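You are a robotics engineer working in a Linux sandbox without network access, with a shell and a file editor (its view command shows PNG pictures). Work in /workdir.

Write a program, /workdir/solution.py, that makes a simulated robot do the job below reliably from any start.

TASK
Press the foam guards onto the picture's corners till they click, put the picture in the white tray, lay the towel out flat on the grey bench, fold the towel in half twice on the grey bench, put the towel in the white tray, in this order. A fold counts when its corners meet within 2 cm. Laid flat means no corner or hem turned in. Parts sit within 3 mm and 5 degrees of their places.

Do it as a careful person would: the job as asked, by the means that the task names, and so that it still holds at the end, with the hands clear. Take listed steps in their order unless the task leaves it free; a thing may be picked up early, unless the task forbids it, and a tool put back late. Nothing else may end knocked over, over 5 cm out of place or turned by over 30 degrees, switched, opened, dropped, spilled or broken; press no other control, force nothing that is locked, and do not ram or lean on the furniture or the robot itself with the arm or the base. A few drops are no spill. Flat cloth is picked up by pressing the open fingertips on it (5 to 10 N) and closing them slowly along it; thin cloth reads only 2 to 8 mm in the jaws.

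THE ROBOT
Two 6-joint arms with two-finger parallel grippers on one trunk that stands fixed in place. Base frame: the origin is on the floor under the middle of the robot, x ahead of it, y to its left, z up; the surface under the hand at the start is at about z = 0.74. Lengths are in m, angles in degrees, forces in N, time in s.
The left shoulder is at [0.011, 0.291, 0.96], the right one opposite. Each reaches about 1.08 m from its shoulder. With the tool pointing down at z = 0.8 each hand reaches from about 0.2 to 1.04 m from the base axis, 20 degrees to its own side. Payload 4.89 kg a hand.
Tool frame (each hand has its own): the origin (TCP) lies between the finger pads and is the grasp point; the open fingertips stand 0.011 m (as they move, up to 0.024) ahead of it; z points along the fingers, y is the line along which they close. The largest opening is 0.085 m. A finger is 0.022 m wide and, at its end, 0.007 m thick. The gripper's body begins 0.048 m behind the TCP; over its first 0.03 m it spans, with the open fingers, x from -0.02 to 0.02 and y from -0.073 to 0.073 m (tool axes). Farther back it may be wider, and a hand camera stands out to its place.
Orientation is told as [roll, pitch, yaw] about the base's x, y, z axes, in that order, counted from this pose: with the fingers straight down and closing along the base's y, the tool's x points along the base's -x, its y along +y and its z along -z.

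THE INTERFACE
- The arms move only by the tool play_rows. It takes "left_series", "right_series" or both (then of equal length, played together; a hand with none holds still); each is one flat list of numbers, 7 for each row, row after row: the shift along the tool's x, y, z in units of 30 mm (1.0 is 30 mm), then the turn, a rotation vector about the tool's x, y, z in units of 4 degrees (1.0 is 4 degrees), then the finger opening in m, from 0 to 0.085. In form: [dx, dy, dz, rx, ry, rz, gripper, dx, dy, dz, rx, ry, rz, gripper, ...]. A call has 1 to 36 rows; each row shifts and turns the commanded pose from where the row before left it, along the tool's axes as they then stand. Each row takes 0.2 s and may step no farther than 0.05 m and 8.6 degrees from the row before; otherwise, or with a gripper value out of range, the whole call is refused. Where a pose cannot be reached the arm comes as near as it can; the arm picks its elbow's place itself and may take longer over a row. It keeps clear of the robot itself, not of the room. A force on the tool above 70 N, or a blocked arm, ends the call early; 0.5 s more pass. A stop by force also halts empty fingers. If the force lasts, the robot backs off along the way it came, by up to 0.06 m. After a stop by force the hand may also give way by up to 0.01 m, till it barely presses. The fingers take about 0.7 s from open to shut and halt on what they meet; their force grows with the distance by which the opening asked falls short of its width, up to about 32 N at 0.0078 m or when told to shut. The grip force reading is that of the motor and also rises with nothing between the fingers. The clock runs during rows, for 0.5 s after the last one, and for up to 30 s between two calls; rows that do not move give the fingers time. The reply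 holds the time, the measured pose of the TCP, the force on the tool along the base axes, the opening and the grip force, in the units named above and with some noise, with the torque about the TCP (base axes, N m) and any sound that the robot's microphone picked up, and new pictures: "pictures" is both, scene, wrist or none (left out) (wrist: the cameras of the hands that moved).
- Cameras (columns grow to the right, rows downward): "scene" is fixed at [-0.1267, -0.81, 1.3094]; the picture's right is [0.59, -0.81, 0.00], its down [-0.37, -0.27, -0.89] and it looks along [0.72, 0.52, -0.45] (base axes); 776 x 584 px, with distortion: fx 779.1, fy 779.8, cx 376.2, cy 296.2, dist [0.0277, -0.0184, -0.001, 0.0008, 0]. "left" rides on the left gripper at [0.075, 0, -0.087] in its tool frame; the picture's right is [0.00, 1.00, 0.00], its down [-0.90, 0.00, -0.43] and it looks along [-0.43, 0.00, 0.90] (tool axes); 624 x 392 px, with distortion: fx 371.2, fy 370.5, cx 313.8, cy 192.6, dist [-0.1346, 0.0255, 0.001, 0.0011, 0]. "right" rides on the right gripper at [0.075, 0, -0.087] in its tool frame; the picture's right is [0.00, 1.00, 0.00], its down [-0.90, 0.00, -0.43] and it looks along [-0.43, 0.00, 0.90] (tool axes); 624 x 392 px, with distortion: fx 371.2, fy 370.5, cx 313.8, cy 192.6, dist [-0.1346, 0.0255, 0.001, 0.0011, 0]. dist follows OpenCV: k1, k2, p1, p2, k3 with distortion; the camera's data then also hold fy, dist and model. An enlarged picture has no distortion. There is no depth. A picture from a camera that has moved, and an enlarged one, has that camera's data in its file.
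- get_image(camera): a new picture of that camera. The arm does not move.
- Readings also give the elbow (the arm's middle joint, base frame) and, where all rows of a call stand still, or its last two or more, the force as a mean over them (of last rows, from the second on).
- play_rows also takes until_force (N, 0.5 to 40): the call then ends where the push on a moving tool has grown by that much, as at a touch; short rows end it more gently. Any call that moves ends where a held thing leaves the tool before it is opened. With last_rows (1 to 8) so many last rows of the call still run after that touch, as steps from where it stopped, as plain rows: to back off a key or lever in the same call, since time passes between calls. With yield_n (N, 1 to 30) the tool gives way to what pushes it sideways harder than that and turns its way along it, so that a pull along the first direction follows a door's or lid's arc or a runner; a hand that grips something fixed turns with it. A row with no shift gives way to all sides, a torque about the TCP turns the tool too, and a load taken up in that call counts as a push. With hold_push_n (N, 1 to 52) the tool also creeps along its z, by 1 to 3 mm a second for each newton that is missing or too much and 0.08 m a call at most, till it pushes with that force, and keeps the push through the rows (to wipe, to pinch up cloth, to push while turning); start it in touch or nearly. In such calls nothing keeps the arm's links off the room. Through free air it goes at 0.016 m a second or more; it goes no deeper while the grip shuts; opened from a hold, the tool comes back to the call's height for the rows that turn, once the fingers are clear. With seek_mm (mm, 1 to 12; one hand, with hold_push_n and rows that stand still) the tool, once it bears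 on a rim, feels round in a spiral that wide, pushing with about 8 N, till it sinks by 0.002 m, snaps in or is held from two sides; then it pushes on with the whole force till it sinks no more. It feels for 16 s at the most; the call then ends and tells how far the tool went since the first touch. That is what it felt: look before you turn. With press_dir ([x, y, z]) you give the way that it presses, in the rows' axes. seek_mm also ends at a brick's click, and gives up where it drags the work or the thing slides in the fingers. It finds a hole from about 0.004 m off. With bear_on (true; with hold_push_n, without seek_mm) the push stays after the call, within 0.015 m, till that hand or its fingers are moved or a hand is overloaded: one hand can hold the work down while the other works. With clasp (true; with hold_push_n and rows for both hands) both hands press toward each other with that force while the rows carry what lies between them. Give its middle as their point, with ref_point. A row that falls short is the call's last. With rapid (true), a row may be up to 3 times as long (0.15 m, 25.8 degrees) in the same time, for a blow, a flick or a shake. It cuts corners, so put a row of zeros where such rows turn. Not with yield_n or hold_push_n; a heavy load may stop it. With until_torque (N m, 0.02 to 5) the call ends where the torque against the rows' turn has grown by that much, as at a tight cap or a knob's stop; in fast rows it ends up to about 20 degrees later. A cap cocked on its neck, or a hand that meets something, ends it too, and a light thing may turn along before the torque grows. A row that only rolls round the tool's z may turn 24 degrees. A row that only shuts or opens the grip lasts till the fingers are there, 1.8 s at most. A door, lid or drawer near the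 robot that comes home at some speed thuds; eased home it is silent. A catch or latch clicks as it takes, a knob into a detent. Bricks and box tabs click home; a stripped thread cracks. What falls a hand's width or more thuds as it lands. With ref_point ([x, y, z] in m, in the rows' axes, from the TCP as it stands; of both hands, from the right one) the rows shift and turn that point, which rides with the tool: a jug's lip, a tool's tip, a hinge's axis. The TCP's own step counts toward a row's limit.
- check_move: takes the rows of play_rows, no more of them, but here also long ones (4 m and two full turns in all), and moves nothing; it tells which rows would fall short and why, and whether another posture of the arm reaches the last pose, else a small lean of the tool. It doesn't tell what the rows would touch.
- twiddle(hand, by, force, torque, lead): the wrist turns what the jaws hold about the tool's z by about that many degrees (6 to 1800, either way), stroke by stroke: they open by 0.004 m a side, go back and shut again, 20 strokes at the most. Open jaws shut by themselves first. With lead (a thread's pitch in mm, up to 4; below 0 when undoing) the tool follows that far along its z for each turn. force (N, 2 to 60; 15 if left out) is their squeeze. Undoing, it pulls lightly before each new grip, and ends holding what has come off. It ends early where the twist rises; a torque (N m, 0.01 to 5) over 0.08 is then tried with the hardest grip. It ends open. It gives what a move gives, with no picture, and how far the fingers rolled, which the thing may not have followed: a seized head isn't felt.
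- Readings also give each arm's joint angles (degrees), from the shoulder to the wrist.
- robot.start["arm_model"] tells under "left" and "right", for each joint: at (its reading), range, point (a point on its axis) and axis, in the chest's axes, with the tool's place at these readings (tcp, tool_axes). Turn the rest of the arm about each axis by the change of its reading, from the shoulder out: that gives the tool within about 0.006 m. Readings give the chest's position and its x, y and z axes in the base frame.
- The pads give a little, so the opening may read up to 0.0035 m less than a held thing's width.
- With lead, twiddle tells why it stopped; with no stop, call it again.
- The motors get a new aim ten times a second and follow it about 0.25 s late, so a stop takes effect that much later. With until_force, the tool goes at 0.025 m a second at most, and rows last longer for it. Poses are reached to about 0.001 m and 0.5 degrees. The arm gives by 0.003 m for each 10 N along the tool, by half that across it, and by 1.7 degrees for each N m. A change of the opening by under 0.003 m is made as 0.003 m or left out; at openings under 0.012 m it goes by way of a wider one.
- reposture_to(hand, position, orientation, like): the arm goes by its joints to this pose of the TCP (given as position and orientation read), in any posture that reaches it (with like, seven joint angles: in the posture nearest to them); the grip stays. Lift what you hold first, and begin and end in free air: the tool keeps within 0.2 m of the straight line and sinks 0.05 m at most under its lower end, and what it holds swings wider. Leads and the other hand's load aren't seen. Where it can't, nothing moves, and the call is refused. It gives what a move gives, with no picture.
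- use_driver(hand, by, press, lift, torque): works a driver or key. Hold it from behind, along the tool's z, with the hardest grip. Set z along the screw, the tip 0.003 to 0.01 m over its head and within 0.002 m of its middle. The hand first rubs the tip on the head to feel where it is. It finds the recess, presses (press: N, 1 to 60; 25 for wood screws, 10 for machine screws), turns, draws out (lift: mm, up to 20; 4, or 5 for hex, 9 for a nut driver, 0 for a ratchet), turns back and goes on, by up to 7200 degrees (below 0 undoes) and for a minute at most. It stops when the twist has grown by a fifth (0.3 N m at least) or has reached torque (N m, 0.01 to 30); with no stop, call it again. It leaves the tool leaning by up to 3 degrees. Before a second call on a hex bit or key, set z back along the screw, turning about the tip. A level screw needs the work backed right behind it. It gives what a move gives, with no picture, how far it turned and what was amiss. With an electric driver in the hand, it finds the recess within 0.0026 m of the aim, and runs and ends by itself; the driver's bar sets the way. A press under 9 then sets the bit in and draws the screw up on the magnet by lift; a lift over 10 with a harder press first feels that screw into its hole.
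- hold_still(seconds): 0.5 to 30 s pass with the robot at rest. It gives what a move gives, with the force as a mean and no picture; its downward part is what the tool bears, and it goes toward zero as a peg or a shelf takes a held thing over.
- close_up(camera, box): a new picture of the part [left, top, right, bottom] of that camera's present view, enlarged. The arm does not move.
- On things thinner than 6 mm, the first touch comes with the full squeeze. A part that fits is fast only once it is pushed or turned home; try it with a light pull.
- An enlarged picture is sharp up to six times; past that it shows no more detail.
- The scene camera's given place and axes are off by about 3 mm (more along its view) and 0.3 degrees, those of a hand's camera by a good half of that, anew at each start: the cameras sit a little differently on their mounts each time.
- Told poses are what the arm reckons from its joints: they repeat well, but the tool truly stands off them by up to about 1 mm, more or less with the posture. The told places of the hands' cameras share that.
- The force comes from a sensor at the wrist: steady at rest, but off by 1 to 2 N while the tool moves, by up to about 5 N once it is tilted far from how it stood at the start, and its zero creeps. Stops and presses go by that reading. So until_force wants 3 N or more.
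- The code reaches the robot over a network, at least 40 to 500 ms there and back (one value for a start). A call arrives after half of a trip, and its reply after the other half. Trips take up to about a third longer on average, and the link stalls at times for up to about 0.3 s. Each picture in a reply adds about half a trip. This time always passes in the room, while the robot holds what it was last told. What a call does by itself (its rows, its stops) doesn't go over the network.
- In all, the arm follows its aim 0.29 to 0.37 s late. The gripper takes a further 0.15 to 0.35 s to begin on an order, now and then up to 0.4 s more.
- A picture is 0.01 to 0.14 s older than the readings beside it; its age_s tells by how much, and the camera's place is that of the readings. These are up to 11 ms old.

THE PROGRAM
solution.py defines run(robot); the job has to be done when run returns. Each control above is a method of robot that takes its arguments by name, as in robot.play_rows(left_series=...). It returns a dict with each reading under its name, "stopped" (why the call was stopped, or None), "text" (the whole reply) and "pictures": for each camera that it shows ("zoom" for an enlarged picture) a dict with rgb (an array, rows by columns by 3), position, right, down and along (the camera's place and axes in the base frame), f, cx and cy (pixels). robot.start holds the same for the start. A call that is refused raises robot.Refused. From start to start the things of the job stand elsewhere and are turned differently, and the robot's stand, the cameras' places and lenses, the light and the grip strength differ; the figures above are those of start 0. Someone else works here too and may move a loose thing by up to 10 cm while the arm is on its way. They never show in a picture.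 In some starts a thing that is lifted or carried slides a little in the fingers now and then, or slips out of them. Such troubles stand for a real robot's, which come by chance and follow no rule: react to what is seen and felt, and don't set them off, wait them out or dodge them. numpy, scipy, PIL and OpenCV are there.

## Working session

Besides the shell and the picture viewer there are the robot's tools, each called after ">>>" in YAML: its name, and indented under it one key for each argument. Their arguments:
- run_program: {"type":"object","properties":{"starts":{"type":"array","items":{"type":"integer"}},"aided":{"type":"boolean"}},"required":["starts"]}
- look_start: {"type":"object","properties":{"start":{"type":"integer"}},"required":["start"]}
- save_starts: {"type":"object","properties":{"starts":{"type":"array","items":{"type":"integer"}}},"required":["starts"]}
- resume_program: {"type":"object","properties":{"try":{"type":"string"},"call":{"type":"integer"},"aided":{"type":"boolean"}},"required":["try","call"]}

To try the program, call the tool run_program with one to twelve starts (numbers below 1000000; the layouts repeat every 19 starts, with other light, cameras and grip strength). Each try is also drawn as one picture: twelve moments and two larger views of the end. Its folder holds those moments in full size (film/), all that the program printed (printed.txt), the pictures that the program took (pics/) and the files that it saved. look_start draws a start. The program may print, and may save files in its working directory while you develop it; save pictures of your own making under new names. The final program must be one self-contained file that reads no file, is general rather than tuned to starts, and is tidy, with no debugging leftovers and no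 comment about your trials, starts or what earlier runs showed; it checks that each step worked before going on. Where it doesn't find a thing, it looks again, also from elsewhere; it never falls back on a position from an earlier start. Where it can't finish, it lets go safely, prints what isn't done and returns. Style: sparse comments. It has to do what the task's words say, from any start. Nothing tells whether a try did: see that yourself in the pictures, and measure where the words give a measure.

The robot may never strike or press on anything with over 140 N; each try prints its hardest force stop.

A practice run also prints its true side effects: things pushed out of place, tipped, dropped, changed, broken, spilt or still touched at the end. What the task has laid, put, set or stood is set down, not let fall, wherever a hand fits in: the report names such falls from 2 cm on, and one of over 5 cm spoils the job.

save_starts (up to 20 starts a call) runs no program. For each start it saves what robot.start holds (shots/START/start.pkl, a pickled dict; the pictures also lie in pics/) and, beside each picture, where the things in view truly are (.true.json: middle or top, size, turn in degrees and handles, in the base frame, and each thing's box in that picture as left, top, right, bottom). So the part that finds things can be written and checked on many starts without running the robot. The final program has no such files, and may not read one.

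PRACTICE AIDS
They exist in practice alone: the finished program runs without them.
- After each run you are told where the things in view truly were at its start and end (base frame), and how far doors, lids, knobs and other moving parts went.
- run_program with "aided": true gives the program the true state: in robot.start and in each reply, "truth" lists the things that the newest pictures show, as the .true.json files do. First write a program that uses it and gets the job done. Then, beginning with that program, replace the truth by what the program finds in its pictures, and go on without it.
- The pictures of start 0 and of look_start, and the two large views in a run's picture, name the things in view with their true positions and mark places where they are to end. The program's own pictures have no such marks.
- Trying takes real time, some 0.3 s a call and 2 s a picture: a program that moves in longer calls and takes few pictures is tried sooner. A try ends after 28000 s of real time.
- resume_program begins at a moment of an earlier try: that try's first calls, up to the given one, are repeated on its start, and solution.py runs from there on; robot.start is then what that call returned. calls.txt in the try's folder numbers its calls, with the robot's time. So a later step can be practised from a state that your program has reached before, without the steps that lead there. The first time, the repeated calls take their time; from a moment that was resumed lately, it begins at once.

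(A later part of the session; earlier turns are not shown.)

>>> run_program:
  starts: [0,1,4,7,12,20]
  aided: true

```text
start 0: the program ran to its end; ended at 74 s after 28 calls; force stops 0; side effects: none; picture: runs/083_start0/film.png
truly, at the start (base frame, m): corner guard middle [0.6, 0.221, 0.763], turned -164.0 degrees; corner guard middle [0.622, 0.148, 0.763], turned -164.0 degrees; corner guard middle [0.504, 0.193, 0.763], turned -164.0 degrees; corner guard middle [0.526, 0.12, 0.763], turned -164.0 degrees; picture middle [0.61, 0.011, 0.764], turned -164.0 degrees; white tray top [0.565, -0.541, 0.744], turned -94.0 degrees; towel middle [0.634, -0.219, 0.759], its own corners [[0.586, -0.234, 0.743], [0.639, -0.338, 0.743], [0.727, -0.087, 0.744], [0.532, -0.11, 0.743]], 31% lying open; grey bench top [0.77, -0.22, 0.74], turned -90.0 degrees; white tray middle [0.565, -0.541, 0.767], turned -94.0 degrees; picture board middle [0.588, 0.086, 0.749], turned -164.0 degrees
truly, at the end (base frame, m): corner guard middle [0.662, 0.069, 0.778], turned -162.0 degrees; corner guard middle [0.622, 0.148, 0.763], turned -164.0 degrees; corner guard middle [0.526, 0.12, 0.763], turned -164.0 degrees; picture middle [0.61, 0.011, 0.764], turned -164.0 degrees; white tray top [0.565, -0.541, 0.744], turned -94.0 degrees; towel middle [0.634, -0.219, 0.759], its own corners [[0.586, -0.234, 0.743], [0.639, -0.338, 0.743], [0.727, -0.087, 0.744], [0.532, -0.11, 0.743]], 31% lying open; picture board middle [0.588, 0.086, 0.749], turned -164.0 degrees; white tray middle [0.565, -0.541, 0.767], turned -94.0 degrees

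start 1: the program ran to its end; ended at 86 s after 28 calls; force stops 0; side effects: none; picture: runs/083_start1/film.png
truly, at the start (base frame, m): corner guard middle [0.479, 0.187, 0.763], turned -125.0 degrees; corner guard middle [0.542, 0.143, 0.763], turned -125.0 degrees; corner guard middle [0.422, 0.105, 0.763], turned -125.0 degrees; corner guard middle [0.484, 0.061, 0.763], turned -125.0 degrees; picture middle [0.618, 0.029, 0.764], turned -125.0 degrees; white tray top [0.524, -0.553, 0.744], turned -101.0 degrees; towel middle [0.505, -0.153, 0.761], its own corners [[0.462, -0.181, 0.743], [0.546, -0.265, 0.744], [0.542, -0.044, 0.766], [0.358, -0.145, 0.745]], 30% lying open; grey bench top [0.72, -0.22, 0.74], turned -90.0 degrees; picture board middle [0.554, 0.074, 0.749], turned -125.0 degrees; white tray middle [0.524, -0.553, 0.767], turned -101.0 degrees
truly, at the end (base frame, m): corner guard middle [0.621, 0.109, 0.778], turned -124.0 degrees; corner guard middle [0.542, 0.143, 0.763], turned -125.0 degrees; corner guard middle [0.422, 0.105, 0.763], turned -125.0 degrees; corner guard middle [0.485, 0.061, 0.763], turned -125.0 degrees; picture middle [0.618, 0.03, 0.764], turned -125.0 degrees; white tray top [0.524, -0.553, 0.744], turned -101.0 degrees; towel middle [0.505, -0.153, 0.761], its own corners [[0.462, -0.181, 0.743], [0.546, -0.265, 0.744], [0.542, -0.044, 0.766], [0.358, -0.145, 0.745]], 30% lying open; grey bench top [0.72, -0.22, 0.74], turned -90.0 degrees; picture board middle [0.554, 0.074, 0.749], turned -125.0 degrees; white tray middle [0.524, -0.553, 0.767], turned -101.0 degrees

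start 4: the program ran to its end; ended at 150 s after 55 calls; force stops 0; side effects: none; picture: runs/083_start4/film.png
truly, at the start (base frame, m): corner guard middle [0.615, 0.127, 0.763], turned 158.0 degrees; corner guard middle [0.587, 0.057, 0.763], turned 158.0 degrees; corner guard middle [0.522, 0.164, 0.763], turned 158.0 degrees; corner guard middle [0.494, 0.094, 0.763], turned 158.0 degrees; picture middle [0.493, -0.043, 0.764], turned 158.0 degrees; white tray top [0.462, -0.509, 0.744], turned -82.0 degrees; towel middle [0.474, -0.196, 0.767], its own corners [[0.445, -0.234, 0.743], [0.557, -0.266, 0.743], [0.457, -0.049, 0.764], [0.359, -0.257, 0.743]], 26% lying open; grey bench top [0.67, -0.27, 0.74], turned -90.0 degrees; picture board middle [0.522, 0.029, 0.749], turned 158.0 degrees; white tray middle [0.462, -0.509, 0.767], turned -82.0 degrees
truly, at the end (base frame, m): corner guard middle [0.618, 0.129, 0.763], turned 158.0 degrees; corner guard middle [0.571, -0.027, 0.778], turned 158.0 degrees; corner guard middle [0.523, 0.164, 0.763], turned 158.0 degrees; corner guard middle [0.494, 0.094, 0.763], turned 158.0 degrees; picture middle [0.493, -0.043, 0.764], turned 158.0 degrees; white tray top [0.462, -0.509, 0.744], turned -82.0 degrees; towel middle [0.474, -0.196, 0.767], its own corners [[0.445, -0.234, 0.743], [0.557, -0.266, 0.743], [0.457, -0.049, 0.764], [0.359, -0.257, 0.743]], 26% lying open; grey bench top [0.67, -0.27, 0.74], turned -90.0 degrees; picture board middle [0.522, 0.029, 0.749], turned 158.0 degrees; white tray middle [0.462, -0.509, 0.767], turned -82.0 degrees

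start 7: the program ran to its end; ended at 74 s after 28 calls; force stops 0; side effects: picture guard0 is still touched; picture: runs/083_start7/film.png
truly, at the start (base frame, m): corner guard middle [0.521, 0.194, 0.763], turned -106.0 degrees; corner guard middle [0.595, 0.173, 0.763], turned -106.0 degrees; corner guard middle [0.494, 0.098, 0.763], turned -106.0 degrees; corner guard middle [0.568, 0.077, 0.763], turned -106.0 degrees; picture middle [0.704, 0.091, 0.764], turned -106.0 degrees; white tray top [0.545, -0.604, 0.744], turned -88.0 degrees; towel middle [0.658, -0.221, 0.759], its own corners [[0.612, -0.237, 0.743], [0.668, -0.339, 0.743], [0.76, -0.088, 0.743], [0.531, -0.131, 0.744]], 32% lying open; grey bench top [0.77, -0.27, 0.74], turned -90.0 degrees; picture board middle [0.629, 0.112, 0.749], turned -106.0 degrees; white tray middle [0.545, -0.604, 0.767], turned -88.0 degrees
truly, at the end (base frame, m): corner guard middle [0.68, 0.17, 0.783], turned -106.0 degrees; corner guard middle [0.595, 0.173, 0.763], turned -106.0 degrees; corner guard middle [0.494, 0.098, 0.763], turned -106.0 degrees; corner guard middle [0.568, 0.077, 0.763], turned -106.0 degrees; picture middle [0.704, 0.091, 0.764], turned -106.0 degrees; white tray top [0.545, -0.604, 0.744], turned -88.0 degrees; towel middle [0.658, -0.221, 0.759], its own corners [[0.612, -0.237, 0.743], [0.668, -0.339, 0.743], [0.76, -0.088, 0.743], [0.531, -0.131, 0.744]], 32% lying open; grey bench top [0.77, -0.27, 0.74], turned -90.0 degrees; picture board middle [0.629, 0.112, 0.749], turned -106.0 degrees; white tray middle [0.545, -0.604, 0.767], turned -88.0 degrees

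start 12: the program ran to its end; ended at 87 s after 28 calls; force stops 0; side effects: none; picture: runs/083_start12/film.png
truly, at the start (base frame, m): corner guard middle [0.459, 0.083, 0.763], turned -92.0 degrees; corner guard middle [0.535, 0.08, 0.763], turned -92.0 degrees; corner guard middle [0.456, -0.017, 0.763], turned -92.0 degrees; corner guard middle [0.532, -0.02, 0.763], turned -92.0 degrees; picture middle [0.661, 0.027, 0.764], turned -92.0 degrees; white tray top [0.453, -0.557, 0.744], turned -85.0 degrees; towel middle [0.501, -0.225, 0.76], its own corners [[0.439, -0.261, 0.743], [0.547, -0.334, 0.743], [0.541, -0.101, 0.744], [0.355, -0.209, 0.745]], 31% lying open; grey bench top [0.67, -0.32, 0.74], turned -90.0 degrees; white tray middle [0.453, -0.557, 0.767], turned -85.0 degrees; picture board middle [0.583, 0.029, 0.749], turned -92.0 degrees
truly, at the end (base frame, m): corner guard middle [0.62, 0.095, 0.778], turned -92.0 degrees; corner guard middle [0.535, 0.08, 0.763], turned -92.0 degrees; picture middle [0.661, 0.027, 0.764], turned -92.0 degrees; white tray top [0.453, -0.557, 0.744], turned -85.0 degrees; towel middle [0.501, -0.225, 0.76], its own corners [[0.439, -0.261, 0.743], [0.547, -0.334, 0.743], [0.541, -0.101, 0.744], [0.355, -0.209, 0.745]], 31% lying open; grey bench top [0.67, -0.32, 0.74], turned -90.0 degrees; picture board middle [0.583, 0.029, 0.749], turned -92.0 degrees; white tray middle [0.453, -0.557, 0.767], turned -85.0 degrees

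start 20: the program ran to its end; ended at 93 s after 28 calls; force stops 0; side effects: none; picture: runs/083_start20/film.png
truly, at the start (base frame, m): corner guard middle [0.479, 0.187, 0.763], turned -125.0 degrees; corner guard middle [0.542, 0.143, 0.763], turned -125.0 degrees; corner guard middle [0.422, 0.105, 0.763], turned -125.0 degrees; corner guard middle [0.484, 0.061, 0.763], turned -125.0 degrees; picture middle [0.618, 0.029, 0.764], turned -125.0 degrees; white tray top [0.524, -0.553, 0.744], turned -101.0 degrees; towel middle [0.505, -0.153, 0.761], its own corners [[0.462, -0.181, 0.743], [0.546, -0.265, 0.744], [0.542, -0.044, 0.766], [0.358, -0.145, 0.745]], 30% lying open; grey bench top [0.72, -0.22, 0.74], turned -90.0 degrees; white tray middle [0.524, -0.553, 0.767], turned -101.0 degrees; picture board middle [0.554, 0.074, 0.749], turned -125.0 degrees
truly, at the end (base frame, m): corner guard middle [0.621, 0.109, 0.778], turned -125.0 degrees; corner guard middle [0.542, 0.143, 0.763], turned -125.0 degrees; corner guard middle [0.422, 0.105, 0.763], turned -125.0 degrees; corner guard middle [0.485, 0.061, 0.763], turned -125.0 degrees; picture middle [0.618, 0.03, 0.764], turned -125.0 degrees; white tray top [0.524, -0.553, 0.744], turned -101.0 degrees; towel middle [0.505, -0.153, 0.761], its own corners [[0.462, -0.181, 0.743], [0.546, -0.265, 0.744], [0.542, -0.044, 0.766], [0.358, -0.145, 0.745]], 30% lying open; grey bench top [0.72, -0.22, 0.74], turned -90.0 degrees; picture board middle [0.554, 0.074, 0.749], turned -125.0 degrees; white tray middle [0.524, -0.553, 0.767], turned -101.0 degrees
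```

```bash
cd /workdir; for d in runs/083_*; do echo $d; grep " T " $d/log.txt | sed 's/inhand //g; s/False/-/g; s/, /,/g'; done
```

```text
runs/083_start0
  72.6 T - 0.042 0.0314 15.1 [1,0,5] 0 - | 0.0314 15.1 [2,0,4] 0 - | 0.0422 0.1 [1,-5,24] 14 - | 0.0422 0.0 [1,-5,12] 14 -
runs/083_start1
  84.9 T - 0.042 0.0303 17.3 [-1,0,4] 0 - | 0.0303 17.8 [-1,0,4] 0 - | 0.0415 0.1 [0,-3,24] 14 - | 0.0415 0.1 [-1,-3,12] 14 -
runs/083_start12
  85.3 T - 0.042 0.0307 16.4 [0,0,4] 0 - | 0.0307 15.6 [1,-1,4] 1 - | 0.0424 0.1 [0,-3,24] 14 - | 0.0424 0.1 [0,-3,13] 14 -
runs/083_start20
  90.9 T - 0.042 0.0308 16.3 [-1,1,4] 1 - | 0.0308 16.1 [-1,1,4] 1 - | 0.042 0.1 [-1,-3,24] 14 - | 0.042 0.0 [-1,-3,12] 14 -
runs/083_start4
  73.6 T - 0.042 0.0312 16.1 [-2,1,4] 1 - | 0.0339 19.7 [-3,0,5] 0 - | 0.0477 21.8 [-4,0,3] 0 - | 0.0477 21.8 [-3,0,3] 0 -
 148.8 T - 0.039 0.0307 16.5 [-2,1,4] 1 - | 0.0307 16.3 [-1,1,4] 1 - | 0.0387 0.0 [0,-2,24] 14 - | 0.0387 0.0 [0,-2,13] 14 -
runs/083_start7
  73.3 T - 0.042 0.0317 14.1 [-2,0,4] 0 - | 0.0317 13.7 [-2,-1,3] 0 - | 0.042 0.1 [-2,-1,19] 0 - | 0.0427 0.8 [-2,-1,11] 0 -
```

```bash
cd /workdir; ls dev; wc -l dev/*.py; cat dev/build.sh; cat dev/rigid.py
```

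```text
base.py
build.sh
cam.py
cloth.py
data.py
debug.py
e1.py
e10.py
e11.py
e12.py
e13.py
e14.py
e15.py
e16.py
e17.py
e18.py
e19.py
e2.py
e20.py
e21.py
e22.py
e23.py
e24.py
e25.py
e26.py
e27.py
e28.py
e29.py
e3.py
e30.py
e31.py
e32.py
e33.py
e34.py
e35.py
e36.py
e37.py
e38.py
e39.py
e4.py
e40.py
e41.py
e42.py
e43.py
e44.py
e45.py
e5.py
e6.py
e7.py
e8.py
e9.py
exp.py
fake.py
kcheck.py
kin.py
lab.py
lab.sh
layouts.py
main.py
mont.py
par.py
rig.py
rigid.py
scout.py
see.py
soft.py
things.py
util.py
var.sh
    60 dev/base.py
    39 dev/cam.py
   139 dev/cloth.py
    34 dev/data.py
    57 dev/debug.py
    30 dev/e1.py
    89 dev/e10.py
    30 dev/e11.py
    11 dev/e12.py
    38 dev/e13.py
    35 dev/e14.py
    36 dev/e15.py
    17 dev/e16.py
     5 dev/e17.py
    17 dev/e18.py
    15 dev/e19.py
    19 dev/e2.py
    28 dev/e20.py
    21 dev/e21.py
    38 dev/e22.py
    41 dev/e23.py
    42 dev/e24.py
    15 dev/e25.py
    39 dev/e26.py
    23 dev/e27.py
    48 dev/e28.py
    20 dev/e29.py
    33 dev/e3.py
    53 dev/e30.py
    23 dev/e31.py
    40 dev/e32.py
    46 dev/e33.py
    29 dev/e34.py
    48 dev/e35.py
    18 dev/e36.py
    28 dev/e37.py
    47 dev/e38.py
    47 dev/e39.py
     6 dev/e4.py
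    25 dev/e40.py
    14 dev/e41.py
    10 dev/e42.py
    12 dev/e43.py
    21 dev/e44.py
    29 dev/e45.py
    35 dev/e5.py
    23 dev/e6.py
    34 dev/e7.py
    44 dev/e8.py
    82 dev/e9.py
    43 dev/exp.py
    33 dev/fake.py
    21 dev/kcheck.py
    60 dev/kin.py
    76 dev/lab.py
    25 dev/layouts.py
    20 dev/main.py
    13 dev/mont.py
     1 dev/par.py
   118 dev/rig.py
   471 dev/rigid.py
    56 dev/scout.py
   187 dev/see.py
   415 dev/soft.py
    86 dev/things.py
    11 dev/util.py
  3369 total
#!/bin/bash
# build.sh [final]
cd /workdir/dev
parts="base kin rig see things cloth scout rigid soft main"
python3 - "$1" $parts <<'P'
import sys,os,re
final=sys.argv[1]=='final'; out=[]
for p in sys.argv[2:]:
    if os.path.exists(p+'.py'): out.append(open(p+'.py').read().strip('\n'))
    if p=='base' and not final: out.append(open('debug.py').read().strip('\n'))
s='\n\n\n'.join(out)+'\n'
if final: s=''.join(l for l in s.splitlines(True) if not l.rstrip().endswith('#D'))
open('/workdir/solution.py','w').write(s)
P
python3 -m py_compile /workdir/solution.py && wc -l /workdir/solution.py
class Unfinished(Exception):
    pass


def seat(frame, k):
    """The pose of a guard on the frame's corner k."""
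    corner = -(oblong(*FRAME_SIZE) - oblong(0.037, 0.037))[k]
    return np.array([*place(frame, corner)[:2], frame[2] + 90 * k])


def beyond(pose, size, P):
    """How far points lie outside an oblong thing."""
    return (np.abs(local(pose, P)) - np.array(size) / 2).max(-1)


def bar_grips(frame):
    """Tool poses over the middles of the frame's long bars."""
    return [(place(frame, (0, side * (FRAME_SIZE[1] - BAR) / 2), 0.8), down(frame[2] + flip)) for side in (1, -1) for flip in (0, 180)]


class Packer(Scout):
    """The steps with the board, the guards and the picture."""

    def __init__(self, robot):
        super().__init__(robot)
        self.home, self.tray_home = None, None
        self.clicked, self.perched, self.depth_errors = set(), set(), []
        absorb(robot.start)  #D

    def overlook(self, x, slant, spread=0.0):
        self.travel({h: eye(np.array([x, (0.285 + spread) * SIDE[h] - 0.135, BENCH]), 0.54, 0, slant) for h in HANDS}, pictures='wrist')
        return [self.view(h) for h in HANDS]

    def survey(self):
        """Finds the bench's front edge first, since the shelf over the bench limits the later views."""
        views = []
        for x, spread in ((0.36, 0), (0.4, 0.12)):
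            views += self.overlook(x, -2, spread)
            front = find_front(views)
            if front is not None:
                break
        else:
            raise Unfinished('the bench was not found')
        self.front = front
        for depth, slant, spread in ((0.42, 18, 0), (0.25, 8, 0.12), (0.5, 26, 0.2)):
            views += self.overlook(front + depth, slant, spread)
            self.tray = find_tray(views, (0.6, -0.45), (0.4, 0.45))
            self.frame = find_frame(views, (0.6, 0.05), (0.4, 0.5))
            self.board = None if self.frame is None else find_board(views, self.frame, 0.3, front)
            self.towel = Cloth(views, (0.6, -0.1), (0.45, 0.45), BENCH + 0.01)
            if self.tray is not None and self.board is not None and self.towel.found:
                self.plan_lane()
                log('survey', len(views), 'front %.3f' % front, fact(self, 'grey bench'), miss(self, 'white tray', self.tray), miss(self, 'picture', self.frame), miss(self, 'picture board', self.board))  #D
                return
        raise Unfinished('the board, the picture, the towel and the tray were not all found')

    def ground(self, p):
        """The height of what lies under p."""
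        if beyond(self.tray, TRAY_SIZE, p) < 0:
            return TRAY_FLOOR
        return BOARD_TOP if beyond(self.board, BOARD_SIZE, p) < 0 else BENCH

    def locate_frame(self, h, aside=0.0, rounds=3):
        """Looks at the picture from above, or from that far toward the board's middle; looks again if it has moved."""
        foot, yaw = self.ground(self.frame), lean_and_yaw(self.rot[h])[1]
        spot = at(self.frame, foot) + aside * unit(at(self.board - self.frame, 0))
        for rise, half, yaw in ((0.3, 0.14, yaw + wrap(self.frame[2] - yaw, 180)), (0.45, 0.3, 0), (0.5, 0.45, 90 * SIDE[h])):
            view = self.look(h, spot, rise, yaw)
            frame = find_frame([view], self.frame, half, foot)
            if frame is not None:
                frame[2] = self.frame[2] + wrap(frame[2] - self.frame[2], 180)
                shifted, self.frame = apart(frame, self.frame) > 0.025, frame
                if shifted and foot == TRAY_FLOOR:
                    self.locate_tray()
                elif shifted:
                    self.locate_board(self.board)
                return self.locate_frame(h, aside, rounds - 1) if rounds and (shifted or self.ground(frame) != foot) else view
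        raise Unfinished('the picture was not found')

    def grip_frame(self, h, grip):
        """Takes the frame by a long bar; grip is an index into bar_grips."""
        (p, R), foot = bar_grips(self.frame)[grip], self.ground(self.frame)
        self.travel({h: (at(p, foot + 0.11), R, 0.034)}, pictures='wrist')
        frame, agree = fit_frame([self.view(h)], self.frame, foot)
        log('bar agree %.2f' % agree, miss(self, 'picture', frame))  #D
        if agree < 0.4:
            return False
        self.frame = frame
        p, R = bar_grips(frame)[grip]
        self.move(h, (at(p, foot + 0.085), R))
        self.move(h, (at(p, BENCH + 0.021),), until_force=4)
        self.move(h, (self.pos[h] + 0.002 * UP,), (None, None, 0.0))
        log('bar', self.gap(h), mm([[self.pos[h][2] - foot, 0]]))  #D
        if abs(self.gap(h) - BAR) < 0.004:
            return True
        self.move(h, (None, None, 0.034), (at(p, foot + 0.11),))
        return False

    def plan_lane(self):
        """Chooses the strip of bench for the towel: beside the tray and in reach of both hands."""
        self.near = max(0.40, self.front + 0.035)
        tray_side = place(self.tray, oblong(*TRAY_SIZE))[:, 1].max()
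        self.lane = max(tray_side + 0.228, 0.595 - math.sqrt(max(0.885 ** 2 - (self.near + 0.155) ** 2, 0)))

    def board_shift(self, clearing):
        """The slide of the board that brings the guards' work, or else the picture, in easy reach, and may free the lane."""
        def cost(shift):
            work = [apart(p + shift, BASE['left']) for p in place(self.board, oblong(0.133, 0.25))]
            far = min(apart(p + shift, BASE['right']) for p, _ in bar_grips(self.frame)) if clearing else max(work)
            overhang = self.front + 0.09 - self.board[0] - shift[0]
            return abs(shift[0]) + np.maximum((far - 0.87, (0.325 - min(work)) * (not clearing), overhang), 0) @ (10, 5, 20)

        self.plan_lane()
        aside = max(0, self.lane + 0.20 - place(self.board, oblong(*BOARD_SIZE))[:, 1].min()) * clearing
        return min((aside * Y + dx * X for dx in np.arange(-20, 21) / 100), key=cost)

    def slide_board(self, clearing):
        """Slides the board by the picture, which sits between its stops."""
        h = 'left'
        for _ in range(5):
            shift = self.board_shift(clearing)
            if np.linalg.norm(shift) < 0.015 or self.ground(self.frame) != BOARD_TOP:
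                return
            grips = bar_grips(self.frame)
            grip = min(range(4), key=lambda k: apart(grips[k][0], self.board) + 1e-4 * abs(wrap(lean_and_yaw(grips[k][1])[1]))
                       - 20 * min(self.ease(h, grips[k], (grips[k][0] + shift, grips[k][1])), 0))
            if self.grip_frame(h, grip):
                self.home = self.board if self.home is None else self.home
                start = self.pos[h].copy()
                self.move(h, (start + shift[1] * Y - 0.001 * UP,), (start + shift - 0.001 * UP,), step=0.013)
                moved = at(self.pos[h] - start, 0)
                self.frame, self.board = self.frame + moved, self.board + moved
                self.move(h, (None, None, 0.034), (at(self.pos[h], 0.86),))
            self.locate_board(self.board)
            self.locate_frame(h)
            log('pulled', shift.round(3), 'lane %.3f %.3f' % (self.near, self.lane), miss(self, 'picture board', self.board), miss(self, 'picture', self.frame))  #D
        raise Unfinished('the board could not be slid out of the way')

    def locate_board(self, near):
        views = []
        for rise, yaw, half in ((0.42, 0, 0.3), (0.45, 60, 0.3), (0.5, -50, 0.45)):
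            views.append(self.look('left', at(near, BOARD_TOP), rise, yaw))
            board = find_board(views, near, half, self.front)
            if board is not None and apart(board, near) > 0.05 and len(views) == 1:
                near = board
            elif board is not None:
                board[2] = self.board[2] + wrap(board[2] - self.board[2], 180)
                self.board = board
                return views
        raise Unfinished('the board was not found')

    def loose_guards(self, view):
        """Looks for guards that are on no corner yet; gives each with the height of its top and the view that shows it."""
        spot = at(2 * self.board - self.frame, BOARD_TOP)
        for rise, yaw in ((0, 0), (0.3, None), (0.4, 0), (0.4, 90), (0.5, -60)):
            if rise:
                view = self.look('left', spot if yaw is None else at(self.board, BOARD_TOP), rise, yaw)
            for top in GUARD_TOPS[:3 if rise else 1]:
                guards = [(guard, top, view) for guard in find_guards([view], spot, 0.14 + rise / 2, top)
                          if all(apart(guard, seat(self.frame, k)) > 0.025 for k in self.clicked)]
                if guards:
                    return guards
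        raise Unfinished('no loose guard was found')

    def fit_guards(self):
        """Each guard goes on the corner that matches its place among the four; one left perched on a corner comes first."""
        h = 'left'
        self.uncover()
        self.slide_board(clearing=False)
        guards = self.loose_guards(self.locate_frame(h, 0.04))
        self.calibrate(h, [guard for guard, _, _ in guards], guards[0][1])
        for _ in range(18):
            guards, plans = self.loose_guards(self.locate_frame(h, 0.04)), []
            log('frame', miss(self, 'picture', self.frame), 'loose', len(guards))  #D
            for n, side in itertools.product(range(len(guards)), (0, 1)):
                strays = {k: apart(guards[n][0], self.stock(k)) * (apart(guards[n][0], seat(self.frame, k)) > 0.035) for k in {0, 1, 2, 3} - self.clicked}
                corners = sorted(strays, key=strays.get)
                start, end = (self.guard_grip(pose, side) for pose in (guards[n][0], seat(self.frame, corners[0])))
                wound = abs(last_joint(h, *start)) > 170
                way = self.path([{h: start}] * (not wound) + [{h: end}], 0.03)[h]
                cost = len(way) - 20000 * min(self.ease(h, *way[1:]) - 0.008, 0) + 100 * (strays[corners[0]] > 0.025) + 150 * wound
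                plans.append((strays[corners[0]] > 0, cost, n, side, corners, wound))
            *_, n, side, corners, wound = min(plans)
            if wound:
                self.turn_guard(*guards[n], 1 - side)
                continue
            over = self.take_guard(*guards[n], side)
            k = None if over is None else self.set_guard(corners, side, over)
            if k is not None:
                (self.clicked if self.press_guard(k) else self.perched).add(k)
            if len(self.clicked) == 4:
                return
        raise Unfinished('not all guards clicked on')

    def stock(self, k):
        """The place on the board's free half that matches corner k."""
        return 2 * self.board - self.frame + 0.8 * (seat(self.frame, k) - self.frame)

    @staticmethod
    def guard_grip(pose, side, z=0.8):
        """The tool pose across a guard's full width, with the camera on its inner side."""
        return place(pose, np.roll((-0.007, 0), side), z), down(pose[2] + 180 + 90 * side)

    def take_guard(self, guard, top, overview, side):
        """Grips a loose guard; gives how far the TCP then stands over its top."""
        h, sight = 'left', at(guard, top) - overview.c
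        self.travel({h: (*self.guard_grip(guard, side, max(top, GUARD_TOPS[0]) + 0.065), 0.062)}, height=0.84, pictures='wrist')
        view, fits = self.view(h), []
        for z in GUARD_TOPS:
            guess = at(overview.c + sight * (z - overview.c[2]) / sight[2], guard[2])
            pose, agree = fit_guard([view], guess, z, CLOSE_UP)
            fits.append((agree - 40 * apart(pose, guess), z, pose))
        agree, top, guard = max(fits, key=lambda fit: fit[0])
        log('guard', [round(f[0], 2) for f in fits], miss(self, 'corner guard', guard, 360))  #D
        if agree < 0.4:
            return None
        self.depth_errors.append(top - seeming_top(view, guard, top - GUARD_BEVEL)[0])
        log(' depth %.1f' % (1000 * self.depth_errors[-1]))  #D
        p, R = self.guard_grip(guard, side, top + GUARD_GRIP)
        self.move(h, (p + 0.017 * UP, R))
        self.move(h, (p,), until_force=5)
        if not self.cut:
            self.move(h, *[(None, None, opening) for opening in (0.05, 0.045, 0.04, 0.035, 0.031, 0.027)])
            log(' grip', self.gap(h), self.last[h + '_finger_force'], self.force(h), inhand(self, side), 'over %.1f' % (1000 * (self.measured(h)[0][2] - top - GUARD_GRIP)))  #D
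            if not self.cut and self.holds_guard():
                return self.measured(h)[0][2] - top
        self.move(h, (None, None, 0.07), (p + 0.06 * UP,))
        return None

    @property
    def carry_height(self):
        return 0.83 if self.perched - self.clicked else 0.819

    def put_guard(self, pose, side, over):
        h, (p, R) = 'left', self.guard_grip(pose, side, self.carry_height)
        for _ in range(2):
            self.move(h, (at(self.pos[h], p[2]),), (p, R), step=0.03)
            if not self.cut:
                break
        self.move(h, (at(p, self.ground(p) + GUARD_HEIGHT + over - 0.004),), until_force=4)
        self.move(h, (None, None, 0.07), (), (at(p, 0.86),))

    def turn_guard(self, guard, top, overview, side):
        """Turns a guard on its spot, for when the grip that suits its corner is beyond the wrist's stop."""
        over = self.take_guard(guard, top, overview, side)
        if over is not None:
            self.put_guard(guard - math.copysign(40, last_joint('left', *self.guard_grip(guard, side))) * UP, side, over)

    def holds_guard(self):
        return 0.0283 < self.gap('left') < 0.051 and self.squeeze('left') > 6

    def see_held(self, side, over):
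        """The pose of the held guard, which the grip may squash, how far the TCP stands over its top, and how well the picture agrees."""
        view, (p, R) = self.view('left'), self.measured('left')
        held = at(p + 0.007 * R[:, 0], lean_and_yaw(R)[1] - 180 - 90 * side)
        squash, error = np.roll((1, min(self.gap('left') / 0.048, 1)), side), np.median(self.depth_errors)
        top, agree = seeming_top(view, held, p[2] - over - error, squash)
        return fit_guard([view], held, top + error - GUARD_BEVEL / 2, CLOSE_UP, squash)[0], p[2] - top - error, agree

    def set_guard(self, corners, side, over):
        """Carries the held guard low to the first of the corners that takes it and starts it on; gives that corner."""
        h, foot = 'left', self.ground(self.frame)
        level = foot + FRAME_HEIGHT + GUARD_HEIGHT
        for k in corners:
            p, R = self.guard_grip(seat(self.frame, k), side, level + over + 0.004)
            self.move(h, (at(self.pos[h], self.carry_height),), (at(p, self.carry_height), R), (p,), (), (), (), step=0.03, pictures='wrist')
            for attempt in range(5):
                if self.squeeze(h) < 6:
                    self.move(h, (None, None, OPEN), (at(self.pos[h], 0.86),))
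                    return None
                squashed = self.gap(h) < 0.045
                held, seen_over, agree = self.see_held(side, over)
                frame, fits = fit_frame([self.view(h)], self.frame, foot)
                log(' over', k, self.gap(h), 'agree %.2f %.2f' % (agree, fits), 'over %.1f seen %.1f' % (1000 * (over - GUARD_GRIP), 1000 * (seen_over - GUARD_GRIP)), inhand(self, side), miss(self, 'corner guard', held, 360), 'seat', seatmiss(self.frame, k), seatmiss(frame, k))  #D
                if agree < 0.55 or fits < 0.3 or apart(frame, self.frame) > 0.008 or squashed and attempt:
                    break
                over = over if squashed else seen_over
                goal, rest = seat(frame if attempt % 2 else self.frame, k), level + over
                spin = turn(UP, wrap(goal[2] - held[2]))
                p, R = at(goal, rest + 0.003) + spin @ at(self.pos[h] - held, 0), spin @ self.rot[h]
                self.move(h, (p, R), (), pictures='wrist' if squashed else 'none')
                if squashed:
                    continue
                self.heard = ''
                self.move(h, (at(p, rest - 0.0085),), step=0.003, until_force=6)
                sunk = rest - self.pos[h][2]
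                log(' in %.1f' % (1000 * sunk), self.force(h), truemiss(k, self.frame))  #D
                if -0.005 < sunk < 0.007:
                    self.move(h, (), (), (), hold_push_n=15, seek_mm=4)
                    log(' seek %.1f' % (1000 * (rest - self.measured(h)[0][2])), self.force(h), truemiss(k, self.frame))  #D
                if self.measured(h)[0][2] < rest - 0.005:
                    self.move(h, (None, None, 0.06), (at(self.pos[h], rest + 0.03),))
                    return k
                self.move(h, (at(p, level + over + 0.004),), (), pictures='wrist')
            if not squashed:
                break
        self.put_guard(at(self.stock(k), seat(self.frame, k)[2]), side, over)
        return None

    def press_guard(self, k):
        """Presses a started guard home with shut fingers."""
        h, home = 'left', self.ground(self.frame) + FRAME_HEIGHT + GUARD_CAP + tip_lead(0)
        for spot in ((-0.005, -0.005), (0.006, -0.009), (-0.009, 0.006)):
            p = place(seat(self.frame, k), spot, home)
            self.move(h, (None, None, 0.0), (p + 0.03 * UP,), (p + 0.013 * UP,))
            self.move(h, (p - 0.004 * UP,), step=0.004, until_force=5)
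            if self.pos[h][2] > home - 0.003:
                self.go({h: (), 'rows': 6}, hold_push_n=35)
            level = self.measured(h)[0][2] - home
            log(' press %.1f' % (1000 * level), 'snap' in self.heard, self.force(h))  #D
            self.move(h, (p + 0.03 * UP,))
            if 'snap' in self.heard and abs(level) < 0.003:
                return True
            if level > 0.0075:
                break
        return False

    def watch_tray(self):
        """Checks with the left camera that the tray is still where it was."""
        self.travel({'left': eye(at(self.tray, TRAY_RIM), 0.4, -90, 45)}, pictures='wrist')
        tray = find_tray([self.view('left')], self.tray, 0.3)
        log('watch', None if tray is None else miss(self, 'white tray', tray))  #D
        if tray is not None and apart(tray, self.tray) > 0.015:
            self.tray = at(tray, self.tray[2] + wrap(tray[2] - self.tray[2], 180))

    def locate_tray(self):
        views = []
        for rise, yaw in ((0.42, 0), (0.45, 70), (0.5, -50)):
            views.append(self.look('right', at(self.tray, TRAY_RIM), rise, yaw))
            tray = find_tray(views, self.tray, 0.33)
            if tray is not None:
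                self.tray = at(tray, self.tray[2] + wrap(tray[2] - self.tray[2], 180))
                return views
        raise Unfinished('the tray was not found')

    def slide_tray(self, goal):
        """Slides the tray by the middle of a long wall."""
        h = 'right'

        def wall(pose, side, flip):
            return place(pose, (side * (TRAY_SIZE[0] / 2 - 0.001), 0), TRAY_RIM + 0.003), down(pose[2] + flip)

        self.tray_home = self.tray if self.tray_home is None else self.tray_home
        for _ in range(4):
            goal = at(goal, self.tray[2] + wrap(goal[2] - self.tray[2], 180))
            if apart(self.tray, goal) < 0.008 and abs(goal[2] - self.tray[2]) < 6:
                return
            grip = max(itertools.product((1, -1), (90, -90)), key=lambda grip: min(
                self.ease(h, wall(self.tray, *grip), wall(goal, *grip)), 0.01) - 0.001 * wall(self.tray, *grip)[0][1] - 1e-6 * abs(wrap(self.tray[2] + grip[1])))
            p, R = wall(self.tray, *grip)
            self.travel({h: (p + 0.035 * UP, R, 0.03)})
            self.move(h, (p,), until_force=5)
            if not self.cut:
                self.move(h, (None, None, 0.0))
                log('wall', self.gap(h), self.force(h))  #D
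                if 0.0005 < self.gap(h) < 0.01:
                    self.move(h, wall(goal, *grip), step=0.012)
                    log('slid', self.force(h))  #D
                    self.tray = goal
            self.move(h, (None, None, 0.03), (), (at(self.pos[h], 0.87),))
            self.locate_tray()
            log('tray', mm(self.tray - goal), miss(self, 'white tray', self.tray))  #D
        raise Unfinished('the tray could not be slid')

    def restore_tray(self):
        if self.tray_home is not None:
            self.slide_tray(self.tray_home)

    def in_tray(self, ahead, left):
        """A pose in the tray, turned along its length."""
        axis = at(self.tray, wrap(self.tray[2] + 90, 180))
        return at(place(axis, (ahead, left)), axis[2])

    def berth(self, grip, left=-0.031):
        """The picture's pose by the tray's far right corner, with the gripped bar toward the middle."""
        return self.in_tray(0.025, left) + 180 * (grip > 1) * UP

    def box_picture(self):
        """Sets the picture down in the tray and slides it aside, so that the towel's corners will lie free."""
        h = 'right'
        self.locate_tray()
        self.locate_frame(h)
        for attempt in range(5):
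            def cost(grip):
                start, end = bar_grips(self.frame)[grip], bar_grips(self.berth(grip))[grip]
                rolls = last_joint(h, *start), last_joint(h, *end)
                ease = min(self.ease(h, start, end, (start[0] + 0.06 * UP, start[1])), abs(beyond(self.tray, TRAY_SIZE, start[0])) - 0.03)
                return abs(rolls[1] - rolls[0]) + abs(rolls[0]) / 4 - 20000 * min(ease - 0.01, 0)

            grip = sorted(range(4), key=cost)[attempt == 3]
            if self.grip_frame(h, grip):
                self.carry_picture(h, grip)
            view = self.locate_frame(h)
            log('boxed', miss(self, 'picture', self.frame), fact(self, 'picture'), mm(local(self.in_tray(0, 0), self.frame)))  #D
            inside = beyond(self.tray, TRAY_SIZE, place(self.frame, oblong(*FRAME_SIZE))).max() < 0
            if inside and (attempt > 1 or apart(self.frame, self.berth(grip)) < 0.015 and abs(wrap(self.frame[2] - self.berth(grip)[2], 180)) < 10):
                return self.check_guards(h, view)
            self.locate_tray()
        raise Unfinished('the picture is not in the tray')

    def carry_picture(self, h, grip):
        """Brings the gripped picture to its berth and lets go; stops where it slips out."""
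        high, low = TRAY_RIM + 0.045 + FRAME_GRIP, TRAY_FLOOR + FRAME_GRIP
        p, R = bar_grips(self.berth(grip, -0.01))[grip]
        self.move(h, (at(self.pos[h], high),), (at(p, high), R), step=0.03)
        log('carried', self.gap(h), self.force(h), fact(self, 'picture'))  #D
        if self.gap(h) > 0.01:
            self.watch_tray()
            p, R = bar_grips(self.berth(grip, -0.01))[grip]
            self.move(h, (at(p, high), R), step=0.03)
        if self.gap(h) > 0.01:
            self.move(h, (at(p, low - 0.006),), until_force=5)
            if 0.003 < self.pos[h][2] - low < 0.04:
                self.move(h, (at(p, low),), until_force=12)
            log('set down %.1f' % (1000 * (self.pos[h][2] - low)), self.force(h))  #D
            if self.pos[h][2] < low + 0.012:
                self.move(h, (at(bar_grips(self.berth(grip))[grip][0], self.pos[h][2] + 0.001),), step=0.01)
        self.frame = at(self.pos[h] - (FRAME_SIZE[1] - BAR) / 2 * self.rot[h][:, 1] * (1, -1, -1, 1)[grip], lean_and_yaw(self.rot[h])[1] - 180 * (grip % 2))
        self.move(h, (None, None, 0.034), (), (at(self.pos[h], max(self.pos[h][2], 0.86)),))

    def check_guards(self, h, view):
        """Sees that the guards still sit on the boxed picture, and calibrates the hand's camera by them."""
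        top, seats = TRAY_FLOOR + FRAME_HEIGHT + GUARD_CAP, [seat(self.frame, k) for k in range(4)]
        fits = [fit_guard([view], pose, top, CLOSE_UP) for pose in seats]
        log('seats', [(round(agree, 2), round(1000 * apart(pose, goal), 1)) for (pose, agree), goal in zip(fits, seats)])  #D
        if any(agree < 0.35 or apart(pose, goal) > 0.007 for (pose, agree), goal in zip(fits, seats)):
            print('Not done: a guard does not seem to sit on its corner')
        self.calibrate(h, seats, top)

    def board_push(self, start, shift, swing=0.0):
        """The margin and the first and last tool pose of a push on the edge of the board at start, along one of its axes."""
        yaw, end, plans = bearing(shift), start + shift, []
        back = np.abs(local((0, 0, start[2]), unit(shift))) @ BOARD_SIZE / 2 + 0.011
        rim = place(end, oblong(*BOARD_SIZE) * np.array([1, 0.5, 0])[:, None, None])
        for flip, lean in itertools.product((0, 180), (0, 25)):
            first, last = [(at(pose, BENCH + 0.005 + lean / 6000) - (back + gap + lean / 8000) * heading(a) - tip_lead(OPEN) * R[:, 2], R)
                           for pose, gap, a in ((start, 0.018, yaw), (end, 0, yaw + swing)) for R in [tilt(down(a + flip), -heading(a), lean)]]
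            margin = min(0.01, self.ease('left', first, last, (first[0] + 0.1 * UP, first[1])), min(first[0][0], last[0][0]) - 0.25,
                         end[0] - min(self.front + 0.07, start[0]), beyond(self.tray, TRAY_SIZE, rim).min() - 0.02, self.front + 0.62 - rim[..., 0].max())
            plans.append((margin - 1e-6 * abs(wrap(yaw + flip)) - 1e-4 * lean, first, last))
        return max(plans, key=lambda plan: plan[0])

    def restore_board(self):
        """Pushes the board back to its place with both fingertips on an edge, in steps along its own axes."""
        h = 'left'
        for _ in range(10):
            if self.home is None:
                return
            self.locate_board(self.board)
            off, twist = local(self.board, self.home), wrap(self.home[2] - self.board[2], 180)
            log('restore', (off * 1000).round(), round(twist, 1), miss(self, 'picture board', self.board))  #D
            if np.linalg.norm(off) < 0.015 and abs(twist) < 8:
                return
            legs = [math.copysign(max(abs(d), 0.004), d) * heading(self.board[2] + 90 * axis) for axis, d in enumerate(off) if abs(d) > 0.008 or abs(twist) >= 8]
            plans = []
            for stairs, order in itertools.product((1, 2, 3), (1, -1)):
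                shifts = np.array(legs[::order] * stairs) / stairs
                margins = [self.board_push(self.board + done - shift, shift)[0] for done, shift in zip(np.cumsum(shifts, 0), shifts)]
                plans.append((min(margins) + 5 * min(margins[0], 0) - 0.001 * stairs + 0.001 * np.linalg.norm(shifts[0]), shifts[0]))
            shift = max(plans, key=lambda plan: plan[0])[1]
            margin, first, last = self.board_push(self.board, shift, np.clip(twist, -15, 15))
            if margin < -0.02:
                break
            way = unit(shift)
            self.travel({h: (first[0] + 0.025 * UP, first[1], OPEN)}, height=0.84)
            self.move(h, (first[0],), until_force=5)
            if not self.cut:
                self.move(h, (first[0] + 0.018 * way,), last, step=0.016)
                self.board = self.board + shift
            self.move(h, (self.pos[h] - 0.008 * way,), (at(self.pos[h], 0.86) - 0.008 * way,))
        raise Unfinished('the board is not back in its place')
```

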